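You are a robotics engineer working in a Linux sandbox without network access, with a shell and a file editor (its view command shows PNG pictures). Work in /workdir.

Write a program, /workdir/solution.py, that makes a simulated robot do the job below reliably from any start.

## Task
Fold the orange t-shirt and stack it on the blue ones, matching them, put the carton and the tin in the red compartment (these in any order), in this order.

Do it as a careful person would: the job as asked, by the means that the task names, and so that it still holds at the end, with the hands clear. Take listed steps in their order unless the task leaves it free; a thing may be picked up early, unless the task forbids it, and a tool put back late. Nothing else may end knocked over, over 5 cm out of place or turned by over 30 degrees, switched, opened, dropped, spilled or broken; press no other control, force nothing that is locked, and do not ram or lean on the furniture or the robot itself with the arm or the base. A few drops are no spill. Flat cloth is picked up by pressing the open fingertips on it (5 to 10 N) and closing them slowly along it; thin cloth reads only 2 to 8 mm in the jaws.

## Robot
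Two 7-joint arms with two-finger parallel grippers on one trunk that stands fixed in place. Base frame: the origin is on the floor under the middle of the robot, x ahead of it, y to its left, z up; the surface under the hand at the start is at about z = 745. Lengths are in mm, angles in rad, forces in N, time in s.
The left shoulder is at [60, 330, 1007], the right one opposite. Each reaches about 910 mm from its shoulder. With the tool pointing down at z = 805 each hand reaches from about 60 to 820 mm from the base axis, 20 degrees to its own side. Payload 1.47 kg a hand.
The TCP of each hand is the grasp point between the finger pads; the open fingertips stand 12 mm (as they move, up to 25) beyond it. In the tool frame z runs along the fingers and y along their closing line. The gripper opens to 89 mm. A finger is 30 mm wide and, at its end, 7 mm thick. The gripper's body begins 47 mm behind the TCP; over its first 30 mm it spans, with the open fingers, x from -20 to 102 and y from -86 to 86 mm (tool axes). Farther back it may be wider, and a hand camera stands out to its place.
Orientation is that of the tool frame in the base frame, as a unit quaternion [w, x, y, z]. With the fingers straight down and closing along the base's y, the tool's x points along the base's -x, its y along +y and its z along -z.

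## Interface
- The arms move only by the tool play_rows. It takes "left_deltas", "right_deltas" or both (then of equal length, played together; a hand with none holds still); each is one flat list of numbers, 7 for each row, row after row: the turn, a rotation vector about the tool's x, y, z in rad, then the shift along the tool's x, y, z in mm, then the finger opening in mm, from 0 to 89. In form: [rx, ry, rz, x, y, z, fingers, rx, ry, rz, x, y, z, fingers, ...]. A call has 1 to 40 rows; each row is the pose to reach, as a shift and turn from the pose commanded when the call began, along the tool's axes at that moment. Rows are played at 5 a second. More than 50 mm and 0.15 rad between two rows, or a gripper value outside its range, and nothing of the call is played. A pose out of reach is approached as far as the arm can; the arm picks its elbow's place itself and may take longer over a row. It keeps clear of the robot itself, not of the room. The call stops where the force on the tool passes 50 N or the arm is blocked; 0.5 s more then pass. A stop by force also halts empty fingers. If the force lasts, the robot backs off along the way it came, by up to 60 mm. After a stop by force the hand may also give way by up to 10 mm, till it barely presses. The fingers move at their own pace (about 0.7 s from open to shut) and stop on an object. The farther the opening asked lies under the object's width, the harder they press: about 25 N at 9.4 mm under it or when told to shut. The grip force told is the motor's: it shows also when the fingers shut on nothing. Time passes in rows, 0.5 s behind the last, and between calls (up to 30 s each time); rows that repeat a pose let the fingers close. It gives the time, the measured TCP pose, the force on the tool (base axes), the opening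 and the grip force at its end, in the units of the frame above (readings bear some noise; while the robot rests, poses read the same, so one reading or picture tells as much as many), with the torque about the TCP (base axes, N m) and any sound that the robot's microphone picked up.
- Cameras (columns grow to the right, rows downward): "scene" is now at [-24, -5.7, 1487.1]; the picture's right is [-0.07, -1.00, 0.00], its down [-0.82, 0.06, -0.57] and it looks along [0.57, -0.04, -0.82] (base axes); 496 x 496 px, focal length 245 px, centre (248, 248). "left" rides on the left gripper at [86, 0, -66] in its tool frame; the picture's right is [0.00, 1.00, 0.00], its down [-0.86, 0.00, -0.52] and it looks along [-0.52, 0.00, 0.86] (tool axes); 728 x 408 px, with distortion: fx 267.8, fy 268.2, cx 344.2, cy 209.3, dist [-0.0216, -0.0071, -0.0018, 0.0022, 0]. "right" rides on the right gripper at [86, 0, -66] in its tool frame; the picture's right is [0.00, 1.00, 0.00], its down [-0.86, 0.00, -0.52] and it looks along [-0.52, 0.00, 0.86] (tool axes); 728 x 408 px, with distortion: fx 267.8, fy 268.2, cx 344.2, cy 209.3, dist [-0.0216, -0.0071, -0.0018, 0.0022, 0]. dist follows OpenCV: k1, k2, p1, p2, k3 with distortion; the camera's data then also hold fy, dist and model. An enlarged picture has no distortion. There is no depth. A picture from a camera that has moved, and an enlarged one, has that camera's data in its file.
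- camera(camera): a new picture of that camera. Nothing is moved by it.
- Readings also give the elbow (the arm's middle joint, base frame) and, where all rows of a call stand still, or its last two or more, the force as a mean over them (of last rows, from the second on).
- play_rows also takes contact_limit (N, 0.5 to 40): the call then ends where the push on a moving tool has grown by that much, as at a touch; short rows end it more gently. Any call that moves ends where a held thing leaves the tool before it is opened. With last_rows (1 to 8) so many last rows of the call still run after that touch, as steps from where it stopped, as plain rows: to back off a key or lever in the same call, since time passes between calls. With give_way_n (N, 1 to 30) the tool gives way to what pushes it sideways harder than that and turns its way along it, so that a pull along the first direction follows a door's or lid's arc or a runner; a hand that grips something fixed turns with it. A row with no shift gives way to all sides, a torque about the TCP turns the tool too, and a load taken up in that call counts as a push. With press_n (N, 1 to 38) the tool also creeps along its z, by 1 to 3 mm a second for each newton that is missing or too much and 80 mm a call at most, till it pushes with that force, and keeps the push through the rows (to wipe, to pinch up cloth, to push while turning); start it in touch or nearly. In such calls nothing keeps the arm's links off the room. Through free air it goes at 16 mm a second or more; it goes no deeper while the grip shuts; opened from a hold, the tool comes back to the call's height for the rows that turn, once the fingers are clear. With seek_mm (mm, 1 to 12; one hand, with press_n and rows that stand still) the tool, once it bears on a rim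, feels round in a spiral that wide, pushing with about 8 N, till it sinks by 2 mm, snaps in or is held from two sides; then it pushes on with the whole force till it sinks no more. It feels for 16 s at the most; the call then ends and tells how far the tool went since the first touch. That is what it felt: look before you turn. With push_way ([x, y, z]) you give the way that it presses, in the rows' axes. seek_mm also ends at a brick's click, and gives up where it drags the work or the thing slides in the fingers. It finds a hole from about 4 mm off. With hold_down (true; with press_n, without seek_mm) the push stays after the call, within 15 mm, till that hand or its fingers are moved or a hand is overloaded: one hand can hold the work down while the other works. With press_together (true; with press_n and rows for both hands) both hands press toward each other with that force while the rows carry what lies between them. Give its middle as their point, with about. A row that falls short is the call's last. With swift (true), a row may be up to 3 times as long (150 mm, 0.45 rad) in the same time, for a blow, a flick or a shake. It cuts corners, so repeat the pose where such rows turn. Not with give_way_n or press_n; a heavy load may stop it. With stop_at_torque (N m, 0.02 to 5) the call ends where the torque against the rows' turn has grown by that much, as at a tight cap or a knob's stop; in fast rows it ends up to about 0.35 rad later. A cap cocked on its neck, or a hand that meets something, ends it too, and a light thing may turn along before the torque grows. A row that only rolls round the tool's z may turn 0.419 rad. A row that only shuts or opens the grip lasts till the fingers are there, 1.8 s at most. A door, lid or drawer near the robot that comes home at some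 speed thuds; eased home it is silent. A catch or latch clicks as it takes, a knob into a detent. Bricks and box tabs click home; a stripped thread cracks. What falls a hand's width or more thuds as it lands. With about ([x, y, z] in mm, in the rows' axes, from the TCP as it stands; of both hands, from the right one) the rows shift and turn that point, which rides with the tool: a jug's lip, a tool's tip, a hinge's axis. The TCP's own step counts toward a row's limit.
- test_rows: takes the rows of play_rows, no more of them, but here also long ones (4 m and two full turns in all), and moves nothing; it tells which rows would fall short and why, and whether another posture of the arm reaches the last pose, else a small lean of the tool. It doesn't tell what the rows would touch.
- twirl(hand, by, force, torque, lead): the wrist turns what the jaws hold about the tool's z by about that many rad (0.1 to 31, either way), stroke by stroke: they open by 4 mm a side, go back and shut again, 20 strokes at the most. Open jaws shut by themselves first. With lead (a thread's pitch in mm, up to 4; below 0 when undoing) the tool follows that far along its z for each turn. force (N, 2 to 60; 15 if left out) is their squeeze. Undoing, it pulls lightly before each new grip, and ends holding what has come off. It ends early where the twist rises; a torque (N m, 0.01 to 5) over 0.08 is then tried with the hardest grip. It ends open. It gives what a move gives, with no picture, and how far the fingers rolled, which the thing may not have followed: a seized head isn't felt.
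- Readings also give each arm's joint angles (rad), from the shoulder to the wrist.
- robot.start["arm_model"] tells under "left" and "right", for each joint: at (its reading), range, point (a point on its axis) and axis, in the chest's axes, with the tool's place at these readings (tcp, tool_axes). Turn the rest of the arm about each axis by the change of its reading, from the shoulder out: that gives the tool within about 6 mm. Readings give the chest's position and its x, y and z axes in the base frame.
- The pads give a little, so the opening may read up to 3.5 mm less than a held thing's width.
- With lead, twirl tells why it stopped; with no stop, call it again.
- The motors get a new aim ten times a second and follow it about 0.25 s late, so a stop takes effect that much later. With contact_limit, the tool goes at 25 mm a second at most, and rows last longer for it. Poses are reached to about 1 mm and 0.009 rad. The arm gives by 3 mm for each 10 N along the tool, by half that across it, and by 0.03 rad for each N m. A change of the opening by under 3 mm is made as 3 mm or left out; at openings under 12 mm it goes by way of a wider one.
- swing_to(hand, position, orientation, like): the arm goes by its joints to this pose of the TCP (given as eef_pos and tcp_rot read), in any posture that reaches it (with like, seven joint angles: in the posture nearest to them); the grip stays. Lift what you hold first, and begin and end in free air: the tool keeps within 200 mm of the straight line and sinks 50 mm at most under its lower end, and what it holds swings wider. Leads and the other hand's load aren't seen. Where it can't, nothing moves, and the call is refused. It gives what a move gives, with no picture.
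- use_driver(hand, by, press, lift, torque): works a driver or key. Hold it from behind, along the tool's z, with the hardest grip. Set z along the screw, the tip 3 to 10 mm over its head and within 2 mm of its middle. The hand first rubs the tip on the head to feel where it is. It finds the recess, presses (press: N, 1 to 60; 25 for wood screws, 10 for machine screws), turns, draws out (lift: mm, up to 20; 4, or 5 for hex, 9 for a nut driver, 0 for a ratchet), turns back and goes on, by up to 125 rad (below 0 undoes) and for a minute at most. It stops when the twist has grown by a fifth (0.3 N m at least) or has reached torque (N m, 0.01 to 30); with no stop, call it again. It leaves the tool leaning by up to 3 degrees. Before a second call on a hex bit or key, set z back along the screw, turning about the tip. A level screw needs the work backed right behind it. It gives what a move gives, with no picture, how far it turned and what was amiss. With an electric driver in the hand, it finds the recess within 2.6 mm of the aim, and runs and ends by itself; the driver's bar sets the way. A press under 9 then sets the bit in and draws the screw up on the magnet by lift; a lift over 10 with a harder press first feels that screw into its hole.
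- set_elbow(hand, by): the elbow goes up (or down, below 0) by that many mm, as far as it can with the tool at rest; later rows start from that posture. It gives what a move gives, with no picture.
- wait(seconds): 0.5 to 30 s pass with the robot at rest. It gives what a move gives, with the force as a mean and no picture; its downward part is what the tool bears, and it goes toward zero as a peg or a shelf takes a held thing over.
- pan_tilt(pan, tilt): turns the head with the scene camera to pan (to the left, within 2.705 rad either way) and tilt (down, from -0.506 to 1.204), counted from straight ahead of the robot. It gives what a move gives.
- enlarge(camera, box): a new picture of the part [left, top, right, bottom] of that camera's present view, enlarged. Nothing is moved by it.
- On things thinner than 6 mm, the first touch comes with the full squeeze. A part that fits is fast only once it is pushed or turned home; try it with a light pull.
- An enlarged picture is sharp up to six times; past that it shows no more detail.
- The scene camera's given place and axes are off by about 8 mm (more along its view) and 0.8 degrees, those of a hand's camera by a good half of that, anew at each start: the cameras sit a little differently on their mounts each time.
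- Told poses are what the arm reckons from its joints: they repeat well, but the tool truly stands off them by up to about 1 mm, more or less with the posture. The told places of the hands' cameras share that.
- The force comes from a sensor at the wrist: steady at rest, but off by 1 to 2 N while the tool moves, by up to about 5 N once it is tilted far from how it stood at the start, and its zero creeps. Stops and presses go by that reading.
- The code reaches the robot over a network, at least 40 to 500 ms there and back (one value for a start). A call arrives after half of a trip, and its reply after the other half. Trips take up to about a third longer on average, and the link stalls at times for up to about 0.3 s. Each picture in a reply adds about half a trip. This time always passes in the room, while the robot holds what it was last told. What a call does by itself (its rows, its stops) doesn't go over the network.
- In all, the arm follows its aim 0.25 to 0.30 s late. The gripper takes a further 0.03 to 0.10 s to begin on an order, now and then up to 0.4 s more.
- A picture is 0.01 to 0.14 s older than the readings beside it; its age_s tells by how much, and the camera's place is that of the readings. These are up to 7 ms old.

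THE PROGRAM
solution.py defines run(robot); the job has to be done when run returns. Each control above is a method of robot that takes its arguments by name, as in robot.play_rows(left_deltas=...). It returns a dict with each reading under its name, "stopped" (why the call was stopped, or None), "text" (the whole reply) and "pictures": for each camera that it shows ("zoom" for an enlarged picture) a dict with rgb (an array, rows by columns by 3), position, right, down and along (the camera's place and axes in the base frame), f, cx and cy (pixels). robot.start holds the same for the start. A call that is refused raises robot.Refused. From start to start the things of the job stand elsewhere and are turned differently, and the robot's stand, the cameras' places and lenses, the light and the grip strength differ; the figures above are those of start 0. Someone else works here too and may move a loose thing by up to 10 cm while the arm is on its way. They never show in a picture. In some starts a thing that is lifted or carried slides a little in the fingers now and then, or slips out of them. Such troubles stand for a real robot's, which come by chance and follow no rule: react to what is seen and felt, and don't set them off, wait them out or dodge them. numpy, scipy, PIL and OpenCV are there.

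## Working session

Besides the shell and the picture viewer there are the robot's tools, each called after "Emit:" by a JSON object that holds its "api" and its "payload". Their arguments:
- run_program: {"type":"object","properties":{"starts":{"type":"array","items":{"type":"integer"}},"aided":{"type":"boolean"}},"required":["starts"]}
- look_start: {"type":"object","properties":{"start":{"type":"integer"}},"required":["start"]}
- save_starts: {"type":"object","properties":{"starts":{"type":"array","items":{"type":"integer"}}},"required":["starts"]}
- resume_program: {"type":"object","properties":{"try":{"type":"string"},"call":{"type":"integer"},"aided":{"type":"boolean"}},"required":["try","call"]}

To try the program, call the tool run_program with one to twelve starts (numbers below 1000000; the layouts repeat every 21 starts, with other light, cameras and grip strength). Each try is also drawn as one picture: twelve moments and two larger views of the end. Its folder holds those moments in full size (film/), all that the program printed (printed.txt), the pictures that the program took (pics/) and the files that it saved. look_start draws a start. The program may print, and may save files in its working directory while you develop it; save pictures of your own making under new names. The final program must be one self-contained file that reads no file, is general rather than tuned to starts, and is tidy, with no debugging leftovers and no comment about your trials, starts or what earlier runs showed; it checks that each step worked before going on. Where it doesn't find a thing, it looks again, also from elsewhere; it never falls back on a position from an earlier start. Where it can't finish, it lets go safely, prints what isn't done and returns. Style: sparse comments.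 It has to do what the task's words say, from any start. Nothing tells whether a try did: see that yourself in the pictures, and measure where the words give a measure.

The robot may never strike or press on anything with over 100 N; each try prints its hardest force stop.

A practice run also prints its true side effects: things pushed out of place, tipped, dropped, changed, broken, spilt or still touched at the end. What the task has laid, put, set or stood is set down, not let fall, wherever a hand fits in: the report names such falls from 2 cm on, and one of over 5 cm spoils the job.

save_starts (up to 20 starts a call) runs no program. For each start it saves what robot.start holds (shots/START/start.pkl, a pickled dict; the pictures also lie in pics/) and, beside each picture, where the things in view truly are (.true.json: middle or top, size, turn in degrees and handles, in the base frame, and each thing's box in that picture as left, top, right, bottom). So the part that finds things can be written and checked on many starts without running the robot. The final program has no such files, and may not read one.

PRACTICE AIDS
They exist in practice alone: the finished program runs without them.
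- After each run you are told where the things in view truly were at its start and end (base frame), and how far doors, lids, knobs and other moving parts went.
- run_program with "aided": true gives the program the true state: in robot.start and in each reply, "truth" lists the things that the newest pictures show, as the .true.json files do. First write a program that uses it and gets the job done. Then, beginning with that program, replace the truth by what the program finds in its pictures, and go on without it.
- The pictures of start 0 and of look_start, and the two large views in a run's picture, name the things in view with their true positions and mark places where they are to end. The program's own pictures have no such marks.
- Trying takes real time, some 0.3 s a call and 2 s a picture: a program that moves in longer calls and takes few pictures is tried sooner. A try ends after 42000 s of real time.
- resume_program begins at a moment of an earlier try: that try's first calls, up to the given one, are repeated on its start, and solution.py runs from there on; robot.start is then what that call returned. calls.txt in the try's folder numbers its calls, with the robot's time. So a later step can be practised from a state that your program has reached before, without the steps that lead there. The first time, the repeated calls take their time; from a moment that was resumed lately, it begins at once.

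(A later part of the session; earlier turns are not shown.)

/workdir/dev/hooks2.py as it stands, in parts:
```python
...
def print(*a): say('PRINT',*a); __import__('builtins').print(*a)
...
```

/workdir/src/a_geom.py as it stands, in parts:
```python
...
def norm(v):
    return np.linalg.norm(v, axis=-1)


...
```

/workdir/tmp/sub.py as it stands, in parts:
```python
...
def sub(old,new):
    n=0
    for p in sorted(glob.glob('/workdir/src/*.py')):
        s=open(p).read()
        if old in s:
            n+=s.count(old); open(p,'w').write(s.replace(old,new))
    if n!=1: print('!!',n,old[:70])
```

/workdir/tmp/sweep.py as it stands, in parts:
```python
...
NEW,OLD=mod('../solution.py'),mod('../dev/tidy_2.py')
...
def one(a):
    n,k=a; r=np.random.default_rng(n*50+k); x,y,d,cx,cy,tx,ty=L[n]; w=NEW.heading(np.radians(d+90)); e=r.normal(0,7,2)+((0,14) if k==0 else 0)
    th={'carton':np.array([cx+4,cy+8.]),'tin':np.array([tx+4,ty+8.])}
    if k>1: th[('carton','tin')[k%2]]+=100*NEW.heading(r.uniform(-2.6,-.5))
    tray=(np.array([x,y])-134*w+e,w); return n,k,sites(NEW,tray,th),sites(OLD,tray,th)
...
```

```bash
cd /workdir && sed -n 750,1200p solution.py
```

```text
    def choose_site(self, outline, spots, turns, pairs=()):
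        """Axes at which an outline is left of the tray, clear of things, and each hand reaches its spots (hand, u, v, spare)."""
        self.see_things()
        grid = np.stack(np.meshgrid(self.near + np.arange(0, 330, 8), np.arange(-480, 200, 8)), -1).reshape(-1, 1, 2)
        outline = np.asarray(outline, float)
        outline = np.vstack([np.linspace(a, b, 5) for a, b in zip(outline, np.roll(outline, 1, 0))])
        best = []
        for turn in turns:
            axes = Axes((0, 0), heading(turn))
            cloth = grid + axes.world(outline)
            beside, beyond = np.moveaxis(self.tray.local(cloth) - TRAY, -1, 0)
            gap = np.maximum(beside, beyond).min(-1) - 25
            for thing in self.things.values():
                gap = np.minimum(gap, norm(cloth - thing).min(-1) - 75)
            gap = np.minimum(gap, (cloth[..., 0].min(-1) - self.near) / 3)
            far = np.zeros(len(grid))
            for h, u, v, spare in spots:
                points = grid[:, 0] + axes.world((u, v))
                far = np.maximum(far, distance(h, points) - spare)
                gap = np.minimum(gap, np.minimum(points[:, 0] - max(self.near + 15, 290), distance(h, points) - 265))
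            cost = np.maximum(far, 700) + 0.1 * far - 1.5 * np.minimum(gap, 0) + 20 * abs(turn - np.mean(turns))
            for i in np.argsort(cost)[:200:20]:
                axes = Axes(grid[i, 0], heading(turn))
                room = [clearance({h: pose(axes.world(p), 0, 0) for h, p in zip(HANDS, pair)}) for pair in pairs]
                best.append((cost[i] + max(0, 175 - min(room, default=175)), turn, *grid[i, 0]))
        _, turn, x, y = min(best)
        return Axes((x, y), heading(turn))

    def take(self, points, out, gap, site=None, **how):
        """Pinches the cloth at a point for each hand, with room for the wrists to turn it to a site."""
        across = apart(points)
        turn = 0 if site is None else wrap(angle(site.u) - angle(across))
        jaws = np.array(list(points.values())) + (0 if how.get("centred") else out * gap / 2)
        if not how.get("floor") and self.on_tray(jaws, gap / 2 + 14).any():
            raise Trouble("the t-shirt lies too near the tray")
        self.arms.pinch({h: (pose(p, 0, yaw_for(h, p, out, turn, camera=SIDE[h] * across), splay(h, across)), out)
                         for h, p in points.items()}, gap, **how)

    def hang_and_lay(self, site, length, gap, give, ease, drag=20, lean=0.2, floor=0, end=11, wipe=0, step=38):
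        """Hangs the cloth taut between the hands and lays it down, trailing from the site's origin along its v."""
        arms, start = self.arms, dict(self.arms.q)
        across = apart(start)[:2]
        turn, spacing = wrap(angle(site.u) - angle(across)), norm(across)

        def path(*stops):
            poses = {h: [] for h in HANDS}
            for centre, height, share, trail in stops:
                way = heading(angle(across) + turn * share)
                for h in HANDS:
                    poses[h].append(pose(centre + SIDE[h] * spacing / 2 * way, height, start[h][3] + turn * share,
                                         site.v * trail + splay(h, way * norm(across))))
            return poses

        here, top, height = start["right"][:2] + across / 2, site.world((0, length + drag)), floor + length + 15
        over = here + (0.3 if spacing < 200 else 0.7) * (self.shirt.middle - here)
        base = start["left"][2]
        arms.carry(path((here + 0.3 * (over - here), base + 100, 0, 0), (over, max(height - 30, base + length), 0, 0),
                        *((over + (top - over) * t, height, t, 0) for t in (0.33, 0.67, 1))), step=step + 4, hold=2)
        spacing = min(spacing + 2 * give, max(spacing, 515))
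        arms.go(path((top, height, 1, 0)), step=4, contact_limit=2.5)
        spacing = norm(apart(arms.q)[:2]) - ease
        while not floor and self.on_tray(site.world([(-spacing / 2, 0), (-spacing / 2, 50)]), 32).any():
            site = site.moved(4, 0)
        curve = ((0.88, 0.88, 0), (0.62, 0.66, 0), (0.3, 0.36, 0.3), (0.08, 0.12, 0.8), (0, 0, 1))
        arms.carry(path(*((site.world((0, back * (length + drag))), floor + end + up * (length - end), 1, lean * t)
                          for back, up, t in curve)), step=step)
        arms.let_go({h: -wipe * site.v for h in HANDS}, gap)

    def turn_over(self, points, goals, out, gap, end, lean, wipe=0, **how):
        """Pinches an edge and folds it over in an arc."""
        arms, paths = self.arms, {}
        self.take(points, out, gap, **how)
        for h, goal in goals.items():
            q, tilt = arms.q[h], splay(h, apart(points))
            way = goal + out * (out @ (points[h] - q[:2])) - q[:2]
            paths[h] = [pose(q[:2] + way * (1 - np.cos(PI * t)) / 2, 6 + (end - 6) * t + 0.36 * norm(way) * np.sin(PI * t),
                             q[3], tilt + out * lean * t) for t in np.linspace(0, 1, 9)[1:]]
        arms.carry(paths, step=36)
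        arms.let_go({h: -wipe * out * (h == "right") for h in goals}, min(gap, 30))

    # ---- spreading the shirt

    def drag_out(self):
        """Draws the heap by its outermost corner to the free middle of the table."""
        arms, shirt = self.arms, self.shirt
        tip = shirt.line[np.argmax(shirt.line @ heading(-1.25))]
        out = unit(tip - shirt.middle)
        arms.pinch({"left": (pose(tip - 45 * out, 0, yaw_for("left", tip, out)), out)}, 36, thick=10)
        end = np.array([max(490, self.near + 175), max(min(-180, tip[1] - 270), self.tray.origin[1] + 190)])
        q = edit(arms.q["left"], lean=(0, 0))
        arms.carry({"left": [edit(q, height=80), edit(q, xy=end + 0.3 * (tip - end), height=80), edit(q, xy=end, height=15)]})
        arms.let_go({"left": (0, 0)}, 36)
        self.see_shirt(end + (90, 130), (220, 300))

    def shake_out(self):
        """Lifts the shirt by one corner, another each time, so that its folds fall open, and lays it down again."""
        arms, shirt = self.arms, self.see_stacked() if self.on_tray(self.shirt.middle, 0) else self.shirt
        site = self.choose_site(rectangle(160, 215) + (-50, 215), [(h, 0, v, 0) for h in HANDS for v in (0, 420)],
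                                np.arange(-0.2, 0.4, 0.1))
        tips = shirt.line + 30 * (shirt.middle - shirt.line) / norm(shirt.middle - shirt.line)[:, None]
        clear = (abs(self.tray.local(tips) + (0, 46)) < PILE - 15).all(1) | ~self.on_tray(tips, 35)
        far = np.maximum(720, np.minimum(distance("left", tips), distance("right", tips)))
        point = tips[np.argmax(norm(tips - shirt.middle) + 0.3 * tips @ heading(next(self.corners)) - 2 * far + 999 * clear)]
        hand, out = min(HANDS, key=lambda h: distance(h, point)), unit(point - shirt.middle)
        floor, turn = PILE_TOP * self.on_tray(point, 0), wrap(angle(site.v) - angle(out), PI)
        arms.pinch({hand: (pose(point, 0, yaw_for(hand, point, out, turn)), out)}, 34, thick=20, centred=True, floor=floor)
        q = edit(arms.q[hand], lean=(0, 0))
        lift = [edit(q, xy=(point + shirt.middle) / 2, height=floor + 200), edit(q, xy=shirt.middle, height=floor + 480)]
        lay = [pose(site.world((0, v)), height, q[3] + turn)
               for v, height in ((420, floor + 480), (400, 420), (290, 290), (110, 120), (0, 12))]
        arms.carry({hand: lift + lay})
        arms.let_go({hand: (0, 0)}, 34)
        self.return_tray()
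        self.see_shirt(site.world((0, 215)))

    def hang_by_tips(self, tips):
        """Hangs the shirt by two points of its outline. Returns where it is laid, and on which side the first point is."""
        if norm(tips[0] - tips[1]) < 200:
            tips = self.shirt.farthest_pair()
        grips = [p + 20 * unit(middle_near(self.shirt.line, p, 45) - p) for p in tips]
        points = share_out(*sorted(grips, key=lambda p: -p @ heading(1.75)))
        spots = [(h, SIDE[h] * u, v, spare) for h in HANDS for u, v, spare in ((131, 292, -10), (220, 0, 0), (220, 330, 110))]
        site = self.choose_site([(235, 0), (160, 90), (153, 310), (-153, 310), (-160, 90), (-235, 0)], spots,
                                np.arange(-0.1, 0.55, 0.05))
        self.take(points, left_of(unit(apart(points))), 36, site, thick=8, centred=True)
        self.hang_and_lay(site, 400, 36, give=90, ease=12, drag=-10, lean=0.3)
        self.see_shirt(site.world((0, 200)), (295, 330))
        return site, 1 if points["left"] is grips[0] else -1

    def hang_by_hem(self, axes, half):
        """Hangs the shirt by the hem's corners and lays it down with the collar far, face up if the arms allow."""
        shirt, gap = self.shirt, 33
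        corners = [axes.world((u, shirt.end(axes, 1, u) - gap / 2)) for u in (half - 20, 20 - half)]
        points = share_out(*(corners[::-1] if shirt.face_up else corners))
        spots = [(h, 131 * SIDE[h], v, spare) for h in HANDS for v, spare in ((0, 0), (430, 120))]
        site = self.choose_site([(u, LENGTH - v) for u, v in SHAPE], spots + [("left", 90, 18, 0), ("right", 90, 390, 0)],
                                np.arange(-0.25, 0.3, 0.05), [((90, 18), (90, 390))])
        self.take(points, axes.v, gap, site, least=2.7, centred=True)
        self.hang_and_lay(site.moved(0, 15), 420, gap, give=13, ease=6, wipe=28)
        self.see_shirt(site.world((0, 215)))
        return site

    def spread(self, attempt):
        """Hangs the shirt by its corners till the hem shows, then by the hem. Returns its axes once it lies flat, face up."""
        if attempt:
            with suppress(Trouble):
                self.find_tray(self.over_tray(7))
        shirt = self.see_shirt()
        by_tray = self.tray_moved() or self.on_tray(shirt.line, -10).any()
        if not by_tray and attempt % 3 < 2 and (shirt.middle[1] > 60 or distance("right", shirt.middle) > 660):
            self.drag_out()
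        elif by_tray or attempt > 1:
            self.shake_out()
        tips = self.shirt.farthest_pair()
        for _ in range(7):
            site, side = self.hang_by_tips(tips)
            shirt, hem = self.shirt, self.shirt.hem()
            tips = shirt.extreme(site, 0.35 * side, 1), shirt.extreme(site, side, -0.7)
            if hem is None:
                continue
            with suppress(Crowded):
                site = self.hang_by_hem(*hem)
                shirt = self.shirt
                if axes := shirt.flat_axes(site.reversed()):
                    return axes
                tips = shirt.extreme(site, 1, 0.3), shirt.extreme(site, *((-1, 0.3) if shirt.face_up else (1, -0.7)))
        raise Trouble("the t-shirt does not lie flat")

    # ---- folding

    def first_side(self, axes):
        """Lifts the face-up shirt by the fold line of one side and lays it face down, that side on top."""
        shirt, gap = self.shirt, 40
        low = HALF_BODY - shirt.reach(axes, -1, 370) - FOLD + 3
        points = {"right": axes.world((-FOLD, shirt.end(axes, -1, -FOLD) + 22)),
                  "left": axes.world((low, shirt.end(axes, 1, low) - 22))}
        site = self.choose_site([(min(u, FOLD), v) for u, v in SHAPE],
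                                [("left", -135, 412, 0), ("right", -230, 150, 0), ("right", -62, 412, 0), ("left", 62, 40, 0),
                                 ("right", FOLD, 40, 0), ("left", -250, 412, 110), ("right", -250, 40, 110)],
                                np.arange(1.0, 1.6, 0.05))
        line = Axes(site.world((FOLD - 8, 225)), -site.u)
        self.take(points, left_of(unit(apart(points))), gap, line, least=2.7, centred=True)
        self.hang_and_lay(line, 340, gap, give=12, ease=6)
        axes = self.see_shirt(site.world((-70, 215)), (260, 320)).folded_axes(site, 125, 175)
        return need(axes, "the first side is not folded neatly")

    def second_side(self, axes):
        """Folds the other side in by the hem's corner and the cuff. What stays out is taken again."""
        for _ in range(3):
            shirt, gap, points, goals = self.shirt, 24, {}, {}
            local = axes.local(shirt.line)
            sleeve = local[(local[:, 1] > 40) & (local[:, 1] < 240)]
            cuff = sleeve[sleeve[:, 0] < sleeve[:, 0].min() + 20, 1].mean()
            # The cuff goes a little toward the hem, so that the shoulder stays shut in the last fold.
            for h, v, margin, slant in (("left", shirt.end(axes, 1, -120) - 19, 1, (0, 0)), ("right", cuff, -4, (2, 28))):
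                u = shirt.reach(axes, -1, v) - margin - gap
                if u > FOLD + 8:
                    points[h], goals[h] = axes.world((-u, v)), axes.world(np.add((u - 2 * FOLD + 8, v), slant))
            if not points:
                break
            self.turn_over(points, goals, -axes.u, gap, end=14, lean=0.4, wipe=28, least=1.4)
            if folded := self.see_shirt(axes.world((0, 215)), (220, 320)).folded_axes(axes, FOLD - 24, FOLD + 22):
                return folded
        raise Trouble("the second side is not folded neatly")

    def fold_half(self, axes):
        """Folds the collar end over to the hem. Returns axes from the fold to the collar."""
        shirt, gap, points, goals = self.shirt, 44, {}, {}
        collar, hem = axes.local(shirt.collar(axes)[0])[0], np.median([shirt.end(axes, 1, u) for u in (-60, 0, 60)])
        chest, waist = (shirt.centre(axes, *rows) for rows in ((45, 110), (260, 400)))
        centre = waist + (collar - chest) / 2
        for h in HANDS:
            u = 63 * SIDE[h]
            v = shirt.end(axes, -1, collar + u) + 9 + gap
            points[h], goals[h] = axes.world((collar + u, v)), axes.world((centre + u, hem - v + 48))
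        self.turn_over(points, goals, -axes.v, gap, end=22, lean=0.3, thick=11, least=1.9)
        return self.see_bundle(axes.moved(0, 300))

    def see_bundle(self, axes):
        return need(self.see_shirt(axes.origin, (200, 240), z=14).bundle_axes(axes), "the t-shirt is not folded square")

    # ---- stacking

    def slide_tray(self, goal):
        """Pushes the tray's side with the tips of the open fingers till its middle is at the goal's origin."""
        arms, shift = self.arms, goal.origin - self.tray.origin
        inward = self.tray.u * np.sign(shift @ self.tray.u)
        aside = np.clip(shift @ self.tray.v / (shift @ inward), -0.4, 0.4)
        shift = (shift @ inward) * (inward + aside * self.tray.v)
        touch = self.tray.world((0, -25 - TRAY[0] * aside)) - (TRAY[0] + 15) * inward
        q = pose(touch, -5, yaw_for("right", touch, self.tray.v, camera=-inward), grip=84)
        end = edit(q, by=(*shift, 0), yaw=q[3] + wrap(angle(goal.v) - angle(self.tray.v)))
        q = edit(q, by=(*-22 * inward, 0))
        arms.swing("right", edit(q, height=170))
        arms.go({"right": edit(q, height=85)})
        if not arms.go({"right": q}, step=8, contact_limit=5):
            arms.go({"right": [edit(q, xy=touch), end]}, step=(8, 16))
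            self.tray = Axes(self.tray.origin + arms.q["right"][:2] - touch, goal.v)
        q = edit(arms.q["right"], by=(*-12 * inward, 0))
        arms.go({"right": [q, edit(q, height=170)]})
        self.find_tray(self.over_tray(7))

    def tray_moved(self):
        return self.home is not None and abs(self.home.local(self.tray.origin)[0]) > 12

    def return_tray(self):
        for _ in range(4):
            if self.tray_moved():
                self.slide_tray(self.home)

    def fetch_pile(self):
        """Only the right hand reaches the pile where it stands, so the tray comes nearer for both hands to lay the shirt."""
        self.find_tray(self.over_tray(7))
        self.home = self.home or self.tray
        for _ in range(3):
            tray = self.tray
            across = min(-200, self.shirt.line[:, 1].min() - 50 - TRAY @ np.abs([tray.u[1], tray.v[1]])) - tray.origin[1]
            if across < 30:
                break
            ahead = np.clip((520 - tray.origin[0]) / across, -0.3 + tray.u[0], 0.3 + tray.u[0])
            self.slide_tray(Axes(tray.origin + across * np.array([ahead, 1]), tray.v))
        for _ in range(2):
            if box := find_pile(self.over_tray(PILE_TOP - 3)):
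                return Axes(box.centre, heading(box.yaw))
            self.find_tray(self.look(self.tray.origin, (300, 320), TABLE + 7))
        raise Trouble("the blue pile is not in sight")

    def lay_on(self, pile, axes, floor, aside):
        shirt, gap = self.shirt, 40
        row = shirt.end(axes, -1, 0) + 50
        centre = (shirt.reach(axes, 1, row) - shirt.reach(axes, -1, row)) / 2
        across = {h: centre + 66 * SIDE[h] for h in HANDS}
        points = {h: axes.world((u, shirt.end(axes, -1, u) + gap - 6)) for h, u in across.items()}
        site = pile.moved(aside, gap - 133)
        self.take(points, -axes.v, gap, site, thick=22, least=2.7, floor=floor)
        self.hang_and_lay(site, 200, gap, give=4, ease=2, drag=40, lean=0.3, floor=PILE_TOP, end=16, step=26)

    def see_stacked(self):
        view = self.over_tray(PILE_TOP + 15)
        self.shirt = Shirt(view, need(view.blobs(view.colour("orange")), "the t-shirt is not on the pile")[0])
        return self.shirt

    def stack(self, axes):
        """Lays the folded shirt on the pile. Returns whether it lies neatly, with its edges on the pile's."""
        pile, aside = self.fetch_pile(), 0
        axes = self.see_bundle(axes)
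        for floor in (0, PILE_TOP, PILE_TOP):
            self.lay_on(pile, axes, floor, aside)
            shirt = self.see_stacked()
            axes, local = need(shirt.bundle_axes(pile), "the t-shirt came unfolded"), pile.local(shirt.line)
            if not shirt.neat(axes):
                break
            if abs(np.r_[local.min(0) + PILE, local.max(0) - PILE]).max() < 21:
                return True
            near = local[local[:, 1] < local[:, 1].min() + 60, 0]
            aside = np.clip(near.min() + near.max() - local[:, 0].min() - local[:, 0].max(), -20, 20) / 2
        return False

    def fold_and_stack(self):
        for attempt in range(12):
            try:
                axes = self.spread(attempt)
                for fold in (self.first_side, self.second_side, self.fold_half):
                    axes = fold(axes)
                if self.stack(axes):
                    return
                print("The t-shirt does not match the pile closely.")
                if attempt > 8:
                    return
                self.return_tray()
            except self.failures as trouble:
                print("Starting over with the t-shirt:", trouble)
                self.arms.free()
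        raise Trouble("the t-shirt could not be folded")

    # ---- the carton and the tin

    def spot(self, hand, name, xy, height):
        return FIND[name](self.look_down(hand, xy, (150, 190), TABLE + 26, height).blank(self.shirt.line))

    def from_above(self, hand, name, xy):
        looks = (self.spot(hand, name, xy + aside, 170) for aside in ((0, 0), (0, -60), (0, 60), (60, 0)))
        return next(filter(None, looks), None)

    def locate(self, name):
        """Where a thing is: on the table as the head sees it, else in the tray, else wherever a hand's camera finds it."""
        seen = self.see_things()
        if name in seen:
            return seen[name]
        places = [("right", self.tray.world(p)) for p in ((0, 134), (60, 134), (260, 60))]
        for hand, xy in places + [("left", (x, y)) for y in (0, 300) for x in (380, 600)]:
            if box := self.spot(hand, name, xy, 260):
                return box.centre
        raise Trouble("the %s is not in sight" % name)

    def home_in(self, hand, name, xy):
        """The pose of the open jaws over a thing, once two looks agree on its place; or None."""
        box = self.from_above(hand, name, xy)
        for _ in range(4):
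            if box is None or self.on_tray(box.centre, 62):
                return None
            closing, beside = heading(box.yaw), self.things.get("carton", box.centre + 999) - box.centre
            if name == "tin":
                closing = left_of(unit(beside)) if norm(beside) < 130 else self.tray.u
            turn = wrap(angle(self.tray.u) - angle(closing), PI)
            q = pose(box.centre, 45, yaw_for(hand, box.centre, closing, turn, camera=(1, 0)), grip=89)
            self.arms.go({hand: q}, hold=1)
            box = FIND[name](self.glance(hand, q[:2], (70, 70), TABLE + 25)) or self.from_above(hand, name, q[:2])
            if box:
                # The side that faces the camera widens the outline.
                box.centre += heading(q[3]) * max(0, box.short - 51) / 2
                if norm(box.centre - q[:2]) < 8:
                    return edit(q, xy=box.centre)

    def set_down(self, hand, rest):
        """Lowers the held thing till it touches. If that is well above the height `rest`, it is tried a little aside."""
        arms, above = self.arms, self.arms.q[hand]
        for aside in (0, 9, -9, 0):
            q = edit(above, by=(*aside * self.tray.v, 0))
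            arms.go({hand: [edit(arms.q[hand], height=q[2]), q]})
            arms.go({hand: edit(q, height=rest - 7)}, step=4, contact_limit=4)
            if arms.q[hand][2] < rest + 6:
                return

    def bring(self, hand, size, path, rest):
        """Shuts the jaws to the path's opening and, if they hold a thing of this size, carries it along and sets it down."""
        arms = self.arms
        arms.go({hand: edit(arms.q[hand], grip=path[0][6])}, hold=5)
        if size - 6 < arms.width(hand) < size + 2:
            arms.go({hand: path}, step=30)
            if arms.width(hand) > size - 6:
                self.set_down(hand, rest)

    def release(self, hand, size):
        q = edit(self.arms.q[hand], grip=min(89, max(size, self.arms.width(hand)) + 16))
        self.arms.go({hand: [q, q, q, edit(q, by=(0, 0, 35)), edit(q, height=170)]}, step=(40, 40, 40, 20, 46))

    def shift(self, hand, name, xy, places, floor):
        """Takes a thing and carries it low by way of some places, rising for the tray or the other thing."""
        arms, (size, squeeze, low) = self.arms, GRIP[name]
        q = self.home_in(hand, name, xy)
        if q is None:
            return
        arms.go({hand: edit(q, height=40)})
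        if not arms.go({hand: edit(q, height=low)}, step=8, contact_limit=5):
            way, yaw = np.linspace(q[:2], places[0], 30), q[3] + wrap(angle(self.tray.v) - q[3], PI)
            blocked = any(norm(way - p).min() < 95 for other, p in self.things.items() if other != name)
            q = edit(q, height=low + (33 if blocked else 7), grip=size - squeeze)
            path = [edit(q, xy=p, height=low + 33 if i else q[2], yaw=yaw) for i, p in enumerate(places)]
            self.bring(hand, size, [q] + path, low + floor)
        self.release(hand, size)
        self.things.pop(name, None)

    def take_off_rim(self, name, box):
        """Brings a thing that lies on or by the tray's rim out onto the table. The jaws shut along the rim, not across it."""
        arms, closing, size = self.arms, self.tray.v, 50
        if name == "carton":
            closing = heading(angle(closing) + wrap(box.yaw - angle(closing), PI / 2))
            size = 70 if abs(closing @ heading(box.yaw)) > 0.5 else 50
        q = pose(box.centre, 55, yaw_for("right", box.centre, closing, camera=self.tray.u), grip=size + 19)
        arms.swing("right", edit(q, height=150))
        arms.go({"right": q})
        if arms.go({"right": edit(q, height=0)}, step=3, contact_limit=3):
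            arms.go({"right": edit(arms.q["right"], by=(0, 0, 5))})
        low = arms.q["right"][2]
        q = edit(q, height=low + 31, grip=size - GRIP[name][1])
        self.bring("right", size, [q, edit(q, xy=self.tray.world((235, 133)))], low - FELT)
        self.release("right", size)

    def put_away(self, name):
        for _ in range(10):
            xy = self.locate(name)
            if not self.on_tray(xy, 140) and (distance("right", xy) > 600 or xy[1] > 110):
                halfway = np.array([max(470, self.near + 130), max(-120, self.tray.origin[1] + 270)])
                self.shift("left", name, xy, [halfway], 0)
                continue
            self.find_tray(self.over_tray(7))
            need(self.tray.origin[1] > self.right - 130, "the tray has come too near the wall")
            felt = self.tray.moved(0, 133)
            if not self.on_tray(xy, 78):
                self.shift("right", name, xy, felt.world([(215, -20), (200, 0), (PLACE[name], 0)]), FELT)
            elif box := self.from_above("right", name, xy):
                if (abs(felt.local(box.centre) - (PLACE[name], 0)) < (28, 18)).all():
                    return
                self.take_off_rim(name, box)
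        raise Trouble("the %s does not get into the red compartment" % name)


def run(robot):
    job = Job(robot)
    undone = ["folding and stacking the t-shirt", "putting the tin away", "putting the carton away"]
    try:
        job.calibrate()
        job.survey()
        job.fold_and_stack()
        undone.pop(0)
        job.return_tray()
        job.see_stacked()
        for name in ("tin", "carton"):
            job.put_away(name)
            undone.pop(0)
        undone.append("putting the tin back after the carton came in")
        job.put_away("tin")
        job.park()
    except job.failures as trouble:
        print("Stopped: %s. Not done: %s." % (trouble, ", ".join(undone)))
        for step in (job.arms.free, job.return_tray, job.park):
            with suppress(*job.failures):
                step()
    if job.tray_moved():
        print("The tray is not back in its place.")
```

```bash
cd /workdir && cat tmp/sweep.py tmp/dry.py tmp/sub.py; cat dev/hooks2.py; cat tmp/neat.py tmp/ends.py tmp/meas.py
```

```text
import sys,glob,json,importlib.util,numpy as np
from multiprocessing import Pool
def mod(p):
    s=importlib.util.spec_from_file_location('m',p); m=importlib.util.module_from_spec(s); s.loader.exec_module(m); return m
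NEW,OLD=mod('../solution.py'),mod('../dev/tidy_2.py')
L={0:(561,-519,-86,389,164,281,200),1:(576,-590,-96,408,127,277,171),2:(607,-425,-90,470,251,384,328),3:(566,-589,-94,381,123,294,145),4:(670,-536,-92,505,175,372,223),5:(570,-489,-92,435,224,283,269),6:(571,-477,-91,432,264,334,256),7:(611,-451,-99,486,326,377,308),8:(633,-534,-91,437,217,358,211),9:(628,-432,-91,442,365,312,289),10:(557,-475,-90,408,244,325,260),11:(574,-364,-86,382,340,294,352),12:(577,-465,-85,375,286,285,275),13:(577,-470,-89,388,197,299,256),14:(614,-529,-89,460,168,350,233),15:(562,-391,-93,431,331,328,305),16:(670,-550,-79,525,166,420,148),17:(657,-475,-90,509,294,363,240),18:(623,-516,-87,465,156,339,189),19:(634,-632,-92,431,101,340,67),20:(607,-525,-90,486,191,326,217)}
def sites(S,tray,th):
    j=S.Job.__new__(S.Job); j.tray=S.Axes(*tray); j.near,j.right=j.tray.origin-(190,0); j.things=th; j.see_things=lambda:None
    H,SD=S.HANDS,S.SIDE; out={}
    A={'shake':(S.rectangle(160,215)+(-50,215),[(h,0,v,0) for h in H for v in(0,420)],np.arange(-.2,.4,.1)),
    'tips':([(235,0),(160,90),(153,310),(-153,310),(-160,90),(-235,0)],[(h,SD[h]*u,v,s) for h in H for u,v,s in((131,292,-10),(220,0,0),(220,330,110))],np.arange(-.1,.55,.05)),
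    'hem':([(u,430-v) for u,v in S.SHAPE],[(h,131*SD[h],v,s) for h in H for v,s in((0,0),(430,120))]+[("left",90,18,0),("right",90,390,0)],np.arange(-.25,.3,.05),[((90,18),(90,390))]),
    'side':([(min(u,85),v) for u,v in S.SHAPE],[("left",-135,412,0),("right",-230,150,0),("right",-62,412,0),("left",62,40,0),("right",85,40,0),("left",-250,412,110),("right",-250,40,110)],np.arange(1,1.6,.05))}
    for k,a in A.items():
        s=j.choose_site(*a); o=np.asarray(a[0],float); o=s.world(np.vstack([np.linspace(p,q,30) for p,q in zip(o,np.roll(o,1,0))])); l=j.tray.local(o)-S.TRAY
        out[k]=(s.origin,round(l.max(1).min()),round(min(S.norm(o-p).min() for p in th.values())))
    return out
def one(a):
    n,k=a; r=np.random.default_rng(n*50+k); x,y,d,cx,cy,tx,ty=L[n]; w=NEW.heading(np.radians(d+90)); e=r.normal(0,7,2)+((0,14) if k==0 else 0)
    th={'carton':np.array([cx+4,cy+8.]),'tin':np.array([tx+4,ty+8.])}
    if k>1: th[('carton','tin')[k%2]]+=100*NEW.heading(r.uniform(-2.6,-.5))
    tray=(np.array([x,y])-134*w+e,w); return n,k,sites(NEW,tray,th),sites(OLD,tray,th)
if __name__=='__main__':
    R=Pool(4).map(one,[(n,k) for n in L for k in range(4)])
    for key in R[0][2]:
        for moved in (0,1):
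            r=[x for x in R if (x[1]>1)==moved]
            print(key,'moved' if moved else 'plain','tray gap',sorted((x[2][key][1],x[0]) for x in r)[:4],'thing gap',sorted((x[2][key][2],x[0]) for x in r)[:4],'changed',[(x[0],x[3][key][1]) for x in r if NEW.norm(x[2][key][0]-x[3][key][0])>1])
import sys,os,importlib; sys.path[:0]=['/workdir','/workdir/dev']
from mock2 import Mock2; import solution as S, numpy as np
for n in map(int,sys.argv[1].split(',')):
    importlib.reload(S)
    if os.path.exists('notes.txt'): os.remove('notes.txt')
    m=Mock2(n,S); f=S.Job.choose_site; m.sites=[]
    def g(s,*a): m.sites.append(f(s,*a)); return m.sites[-1]
    S.Job.choose_site=g; leans=[]; p=S.Arms.pinch
    def pinch(s,spots,*a,**k):
        r=p(s,spots,*a,**k); leans.append('/'.join('%.2f,%.2f'%(abs(s.q[h][4:6]@spots[h][1]),abs(s.q[h][4:6]@S.left_of(spots[h][1]))) for h in spots).replace('0.00,0.00','-').replace('0.','.')+(' c%d'%S.clearance(s.q) if len(spots)>1 and S.clearance(s.q)<200 else '')); return r
    S.Arms.pinch=pinch; pl=S.Arms.play; low=[]
    def play(s,rows,**k):
        if len(rows)>1:
            c=min(S.clearance(dict(left=a,right=b)) for a,b in zip(rows['left'],rows['right']))
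            if c<145: low.append((len(S.LOG),round(c)))
        return pl(s,rows,**k)
    S.Arms.play=play
    S.run(m); t=open('notes.txt').read()
    print(n,m.st['t'],[l[5:] for l in t.split('\n') if l.startswith('site')],' | '.join(leans),low,[l for l in t.split('\n') if l.startswith(('PRINT',))],t[t.index('Traceback'):][-700:] if 'Traceback' in t else '')
import glob
def sub(old,new):
    n=0
    for p in sorted(glob.glob('/workdir/src/*.py')):
        s=open(p).read()
        if old in s:
            n+=s.count(old); open(p,'w').write(s.replace(old,new))
    if n!=1: print('!!',n,old[:70])

# ---- development hooks
import pickle, time, traceback, sys
LOG=[]; T0=time.time(); VIEWS=[]; P={}; JOB=[]
def stack_names():
    f=sys._getframe(2); st=[]
    while f and f.f_code.co_name not in('run','_run'):
        if f.f_code.co_name not in('play','go','w','<lambda>','<genexpr>','fold_and_stack'): st.append(f.f_code.co_name)
        f=f.f_back
    return st[::-1]
_call=Arms.call
TAG=['']
def call(s,name,**a):
    TAG[0]=next(t for k,t in TAGS if k in '/'.join(stack_names()))
    try: r=_call(s,name,**a)
    except s.robot.Refused as e: say('REFUSED',name,e); raise
    st=stack_names(); LOG.append(('',r if name=='enlarge' else {k:v for k,v in r.items() if k!='pictures'}))
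    l=s.last; I=lambda v:np.round(v).astype(int).tolist()
    say(len(LOG),name[:5],'/'.join(st),'t',l['t'],'real %.0f'%(time.time()-T0),*[(h[0],I(np.array(l[h+'_eef_pos'])),l[h+'_wrist_force'],l[h+'_grip_width']) for h in HANDS],[k[:5]+str(v) for k,v in r.items() if 'reach' in k] or '',r.get('stopped') or '',r.get('sound') or '')
    return r
Arms.call=call
TAGS=[('see_things','small'),('see_bundle','half'),('stack/see_stacked','top'),('see_stacked','end'),('home_in','thing'),('locate','seek'),('put_away/from_above','in'),('slide_tray','slid'),('fetch_pile','pile'),('drag_out','dragged'),('shake_out','shaken'),('hang_by_tips','laid'),('hang_by_hem','flat'),('spread','heap'),('first_side','side1'),('second_side','side2'),('','tray')]
_view=View.__init__
def view_init(s,*a,**k):
    _view(s,*a,**k); st='/'.join(stack_names()); VIEWS.append((next(t for k,t in TAGS if k in st),s.corner,s.white,s.rgb))
View.__init__=view_init
def watch(cls,name,label,keys):
    fn=getattr(cls,name)
    def w(*a,**k):
        seen={}
        def prof(f,ev,arg):
            if ev=='return' and f.f_code is fn.__code__: seen.update(f.f_locals)
        old=sys.getprofile(); sys.setprofile(prof)
        try: r=fn(*a,**k)
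        finally: sys.setprofile(old)
        out=[]
        for e in keys.split(';'):
            try: out.append(np.round(eval(e,{**globals(),**seen}),3 if 'crea' in e or 'fill' in e else 1 if 'misfit' in e else 0).tolist())
            except Exception as x: out.append('?')
        say(label,'ok' if r else 'NO',*[str(o).replace('.0,',',').replace('.0]',']').replace(' ','') for o in out]); return r
    setattr(cls,name,w)
watch(Shirt,'flat_axes','flat','int(self.face_up);misfit;u;v;[waist.min(),waist.max()];creases')
watch(Shirt,'folded_axes','side','int(self.face_up);misfit;axes.local(collar);[folded.min(),folded.max()];[other.min(),other.max()];hem;self.reaches(axes,-1,50,230)[::2]')
watch(Shirt,'bundle_axes','bundle','int(self.face_up);[width,length];box.fill;guess.local(self.line).min(0);guess.local(self.line).max(0)')
watch(Shirt,'hem','hem','int(self.face_up);norm(a-b)')
_init=Job.__init__
def init(s,r): _init(s,r); JOB.append(s)
Job.__init__=init
def print(*a): say('PRINT',*a); __import__('builtins').print(*a)
import builtins
def say(*a):
    with open("notes.txt","a") as f: builtins.print(*a,file=f)
_run=run
def variant(robot): pass
def run(robot):
    try: variant(robot); _run(robot)
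    except Exception: say(traceback.format_exc()); builtins.print('crash')
    finally:
        j=JOB[0]; pickle.dump(LOG,open('log.pkl','wb')); pickle.dump((VIEWS,j.fix),open('views.pkl','wb'))
        say('fix',j.fix.round(3).tolist(),'tray',j.tray and (j.tray.origin,j.tray.v))
# neatness of the last stack of tidy runs, from the hand camera's views of the pile before and after
import sys,glob,cv2,numpy as np
sys.path.insert(0,'..')
import solution as S
from util import *
pre=sys.argv[1]; ims=[];lab=[]
for s in sys.argv[2].split(','):
    pile=None; res=[]
    for p in sorted(glob.glob(f'../runs/{pre}_start{s}/pics/*_zoom.png')):
        c=load(p)
        if not 1150<c['position'][2]<1300: continue
        ctr=c['position'][:2]
        b=S.find_pile(S.View(c,ctr,(240,210),745+44))
        if b and b.fill>.85: pile=S.Axes(b.centre,S.heading(b.yaw)); continue
        if pile is None or S.norm(ctr-pile.origin)>70 or abs(pile.local(ctr)[0])>25: continue
        v=S.View(c,ctr,(240,210),745+62); L=v.blobs(v.colour('orange'))
        if not L or S.area(L[0])<25000: continue
        sh=S.Shirt(v,L[0]); loc=pile.local(sh.line); box=S.Box(sh.line)
        ax=S.Axes(box.centre,S.heading(S.angle(pile.v)+S.wrap(box.yaw-S.angle(pile.v),S.PI/2)))
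        out=[np.max(r)-np.median(r) for r in (sh.reaches(ax,1,-100,90),sh.reaches(ax,-1,-100,90))]
        col=sh.collar(ax.reversed())[0]
        res.append((p[-12:-9],c,pile,'edges L%+d R%+d T%+d B%+d size %+d %+d fill %.2f out %d %d collar %+d turn %+d crease %.3f'%(loc[:,0].max()-94.5,-loc[:,0].min()-94.5,loc[:,1].max()-114.5,-loc[:,1].min()-114.5,*(np.ptp(ax.local(sh.line),axis=0)-2*S.PILE),box.fill,*out,ax.local(col)[0],np.degrees(S.wrap(S.angle(ax.v)-S.angle(pile.v))),sh.creases(ax.world(S.rectangle(75,85))))))
    for r in res[:-1]: print(' ('+s,r[0],r[3]+')')
    if not res: print(s,'none'); continue
    n,c,pile,txt=res[-1]; print(s,n,txt)
    im=rect(c,pile.origin,150,130,z=807,s=1.45); im=np.clip(im*(225/np.percentile(im[...,0],90)),0,255).astype(np.uint8)
    cv2.polylines(im,[np.round(((pile.origin+(150,130))-pile.world(S.rectangle(94.5,114.5)))[:,::-1]*1.45).astype(np.int32)],True,(0,255,255),1)
    ims.append(im); lab.append(s)
tile(ims,4,'o.png',lab)
import sys,cv2,numpy as np
from util import tile
pre,starts=sys.argv[1],sys.argv[2].split(',')
ims=[]
for s in starts:
    im=cv2.imread(f'../runs/{pre}_start{s}/film.png')[...,::-1]
    ims.append(cv2.resize(im[610:990,740:1120],None,fx=1.25,fy=1.25,interpolation=cv2.INTER_CUBIC))
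tile(ims,3,sys.argv[3],starts)
# rectify the end view of a try's film.png and draw the pile's true rectangle on it
import sys,cv2,numpy as np,json
sys.path.insert(0,'..')
import solution as S
from util import tile,rect
def endcam(run,tray_y):
    im=cv2.imread(f'../runs/{run}/film.png')[620:979,640:1280,::-1]
    q=S.reachable('right',S.pose((540,max(-560,tray_y-60)),240,-S.PI)); R=S.frame(q); k=640/728
    return dict(rgb=np.ascontiguousarray(im),position=S.tcp(q)+R@(86,0,-66),right=R@(0,1,0),down=R@(-.857,0,-.515),along=R@(-.515,0,.857),f=267.8*k,fy=268.2*k,cx=344.2*k,cy=209.3*k,dist=[-0.0216,-0.0071,-0.0018,0.0022,0])
T=json.load(open(sys.argv[1])); ims=[];lab=[]
for s,(felt0,felt,blue,deg,tin) in T.items():
    a=np.radians(deg+90); cam=endcam(f'{sys.argv[2]}_start{s}',felt0[1]-134*np.sin(a))
    c=np.array(blue,float)+(50,0); sc=1.2
    im=rect(cam,c,210,160,z=806,s=sc); ax=S.Axes(blue,S.heading(a))
    top=rect(cam,c,210,160,z=776,s=sc)
    px=lambda p:np.round(((c+(210,160))-p)[...,::-1]*sc).astype(np.int32)
    im[:int(sc*135)]=top[:int(sc*135)]
    for m,col in((0,(0,255,255)),(25,(255,255,255))): cv2.polylines(im,[px(ax.world(S.rectangle(94.5+m,114.5+m)))],True,col,1)
    cv2.circle(im,tuple(int(v) for v in px(np.array(tin))),int(25*sc),(0,255,255),1)
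    ims.append(im); lab.append(s)
tile(ims[:6],3,'m1.png',lab[:6])
if ims[6:]: tile(ims[6:],3,'m2.png',lab[6:])
```

```bash
cd /workdir/tmp && cp ../solution.py ../dev/tidy_3.py && time python sweep.py 2>&1 | cut -c1-330; python - <<'E'
from sub import sub
sub("np.linspace(a, b, 5) for a, b in zip(outline","np.linspace(a, b, 9) for a, b in zip(outline")
sub("""            gap = np.maximum(beside, beyond).min(-1) - 25
""","""            gap = np.maximum(beside, beyond).min(-1)
            gap = np.minimum(gap - 25, 3 * gap - 45)
""")
E
cd .. && cat src/*.py > solution.py && cd tmp && sed -i "s#dev/tidy_2.py#dev/tidy_3.py#" sweep.py && time python sweep.py 2>&1 | cut -c1-330
```

```text
shake plain tray gap [(9, 17), (16, 13), (17, 11), (18, 9)] thing gap [(87, 19), (90, 19), (114, 1), (114, 1)] changed []
shake moved tray gap [(9, 17), (12, 18), (17, 17), (18, 2)] thing gap [(31, 19), (34, 19), (35, 14), (49, 1)] changed []
tips plain tray gap [(25, 15), (26, 12), (28, 2), (28, 9)] thing gap [(75, 3), (75, 3), (75, 18), (76, 10)] changed []
tips moved tray gap [(19, 11), (22, 2), (26, 2), (26, 15)] thing gap [(34, 19), (42, 16), (42, 18), (48, 20)] changed []
hem plain tray gap [(-19, 11), (-16, 11), (6, 15), (7, 2)] thing gap [(68, 19), (70, 1), (70, 1), (72, 19)] changed [(11, -252), (11, -11), (15, -19)]
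hem moved tray gap [(-21, 11), (-10, 2), (-6, 15), (-5, 11)] thing gap [(40, 2), (52, 13), (53, 18), (54, 1)] changed [(11, -10), (11, -20)]
side plain tray gap [(25, 2), (25, 10), (25, 13), (26, 5)] thing gap [(67, 19), (69, 19), (72, 18), (74, 3)] changed []
side moved tray gap [(2, 2), (12, 15), (13, 11), (24, 10)] thing gap [(50, 2), (53, 15), (59, 19), (63, 4)] changed []
shake plain tray gap [(16, 13), (18, 9), (18, 17), (18, 17)] thing gap [(87, 19), (90, 19), (114, 1), (114, 1)] changed [(11, 17), (17, 9)]
shake moved tray gap [(9, 17), (12, 18), (17, 17), (18, 2)] thing gap [(49, 19), (56, 18), (56, 20), (59, 4)] changed [(0, 44), (1, 179), (13, 27), (14, 56), (19, 183), (19, 129)]
tips plain tray gap [(25, 15), (26, 12), (28, 2), (28, 9)] thing gap [(75, 3), (75, 3), (75, 18), (76, 10)] changed []
tips moved tray gap [(13, 16), (19, 11), (22, 2), (22, 19)] thing gap [(55, 18), (56, 13), (59, 17), (67, 16)] changed [(0, 206), (1, 197), (2, 22), (3, 210), (8, 112), (9, 87), (13, 144), (14, 139), (15, 58), (16, 356), (17, 191), (18, 178), (18, 323), (19, 264), (20, 30), (20, 113)]
hem plain tray gap [(10, 13), (11, 9), (11, 11), (12, 7)] thing gap [(68, 19), (72, 19), (74, 3), (76, 1)] changed [(1, 67), (1, 82), (2, 7), (11, -16), (11, -19), (15, 6)]
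hem moved tray gap [(4, 16), (5, 2), (7, 13), (10, 9)] thing gap [(43, 2), (48, 18), (51, 13), (55, 16)] changed [(1, 153), (2, -10), (2, 8), (11, -5), (11, -21), (13, 7), (14, 17), (15, -6), (15, 2), (16, 25), (16, 2), (18, -1)]
side plain tray gap [(25, 2), (25, 10), (25, 13), (26, 5)] thing gap [(74, 3), (74, 14), (75, 1), (75, 3)] changed [(4, 54), (18, 38), (19, 168), (19, 183)]
side moved tray gap [(7, 2), (13, 11), (19, 10), (21, 15)] thing gap [(48, 2), (61, 19), (65, 4), (65, 11)] changed [(2, 2), (4, 146), (10, 24), (15, 12), (16, 112), (19, 178), (19, 242), (20, 184)]
real	1m18.199s
user	2m12.513s
sys	0m21.169s

real	1m25.843s
user	2m34.554s
sys	0m14.301s
```

```bash
cd /workdir/tmp && cat > sw2.py <<'E'
from sweep import *
def go(a):
    n,k,N,O=one(a); return n,k,{key:(O[key][0].round().tolist(),O[key][1:],N[key][0].round().tolist(),N[key][1:]) for key in N if NEW.norm(N[key][0]-O[key][0])>1}
if __name__=='__main__':
    for n,k,d in Pool(4).map(go,[(n,k) for n in (1,2,11,15,16,19,18,4) for k in range(4)]):
        for key,v in d.items(): print(n,k,key,*v)
E
python sw2.py
```

```text
1 0 hem [320.0, -72.0] (67, 70) [328.0, -80.0] (59, 76)
1 1 hem [321.0, -72.0] (82, 70) [321.0, -80.0] (88, 76)
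1 2 shake [279.0, -40.0] (179, 49) [287.0, 0.0] (217, 69)
1 2 tips [335.0, 0.0] (197, 54) [343.0, 32.0] (229, 69)
1 2 hem [271.0, -64.0] (153, 54) [327.0, -184.0] (23, 71)
2 0 hem [275.0, -32.0] (7, 104) [283.0, -24.0] (15, 103)
2 2 tips [335.0, -24.0] (22, 69) [327.0, -24.0] (22, 70)
2 2 hem [287.0, -8.0] (-10, 40) [303.0, 32.0] (5, 43)
2 2 side [351.0, -264.0] (2, 50) [343.0, -256.0] (7, 48)
2 3 hem [291.0, -56.0] (8, 132) [299.0, -48.0] (16, 131)
11 0 shake [285.0, 80.0] (17, 172) [285.0, 88.0] (24, 164)
11 0 hem [245.0, 0.0] (-16, 185) [277.0, 32.0] (14, 163)
11 1 hem [246.0, -8.0] (-19, 192) [278.0, 24.0] (11, 171)
11 2 hem [262.0, 0.0] (-5, 95) [278.0, 16.0] (10, 79)
11 3 hem [247.0, -16.0] (-21, 130) [271.0, 16.0] (10, 98)
15 1 hem [271.0, -16.0] (6, 175) [279.0, -8.0] (15, 168)
15 2 hem [256.0, -32.0] (-6, 104) [272.0, -16.0] (11, 102)
15 2 side [368.0, -240.0] (12, 53) [336.0, -200.0] (21, 73)
15 3 tips [315.0, 48.0] (58, 59) [331.0, 32.0] (42, 76)
15 3 hem [267.0, -16.0] (2, 101) [275.0, -8.0] (11, 94)
16 2 hem [384.0, -112.0] (25, 73) [376.0, -120.0] (19, 82)
16 3 tips [362.0, 120.0] (356, 42) [418.0, -216.0] (13, 67)
16 3 hem [354.0, -144.0] (2, 54) [346.0, -144.0] (4, 55)
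16 3 side [474.0, -320.0] (112, 64) [458.0, -328.0] (103, 71)
19 0 side [497.0, -320.0] (168, 69) [505.0, -312.0] (177, 75)
19 1 side [496.0, -312.0] (183, 67) [504.0, -312.0] (184, 75)
19 2 shake [310.0, -96.0] (183, 34) [302.0, -120.0] (173, 49)
19 2 tips [310.0, 16.0] (264, 34) [422.0, -248.0] (22, 73)
19 2 side [390.0, -296.0] (178, 59) [390.0, -304.0] (170, 61)
19 3 shake [337.0, -168.0] (129, 31) [313.0, -208.0] (88, 59)
19 3 side [417.0, -248.0] (242, 73) [417.0, -240.0] (247, 82)
18 0 side [395.0, -336.0] (38, 72) [395.0, -344.0] (30, 79)
18 2 tips [397.0, 16.0] (178, 54) [421.0, 0.0] (161, 75)
18 2 hem [309.0, -120.0] (-1, 53) [309.0, -96.0] (10, 48)
18 3 tips [323.0, 160.0] (323, 42) [307.0, 72.0] (236, 55)
4 0 side [436.0, -320.0] (54, 74) [436.0, -328.0] (46, 82)
4 2 side [479.0, -256.0] (146, 63) [487.0, -256.0] (147, 65)
```

```bash
cd /workdir && cat src/*.py dev/hooks2.py > solution.py && cd tmp && (time python dry.py 0,2,11,15 2>&1 | cut -c1-700); cd .. && cat src/*.py > solution.py && awk 'length>130' solution.py | wc -l && python -m py_compile solution.py && cp solution.py dev/tidy_4.py
```

```text
0 235.9 [] - | -/- | -/- | .00,.02/- c176 | -/- | .00,.26/.00,.26 c153 | .00,.24/.00,.24 c168 [(64, 145), (82, 133)] [] 
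2 235.1 [] .02,.10 | -/- | -/- | .01,.08/- c187 | -/- | .00,.26/.00,.26 c164 | .00,.24/.00,.24 c168 [] [] 
11 234.1 [] - | -/- | -/- | .03,.20/- | -/- | .00,.26/.00,.26 c164 | .00,.24/.00,.24 c168 [] [] 
15 232.9 [] - | -/- | -/- | .02,.10/- c199 | -/- | .00,.26/.00,.26 c164 | .00,.24/.00,.24 c168 [] [] 
0
real	0m20.239s
user	0m19.603s
sys	0m1.641s
```

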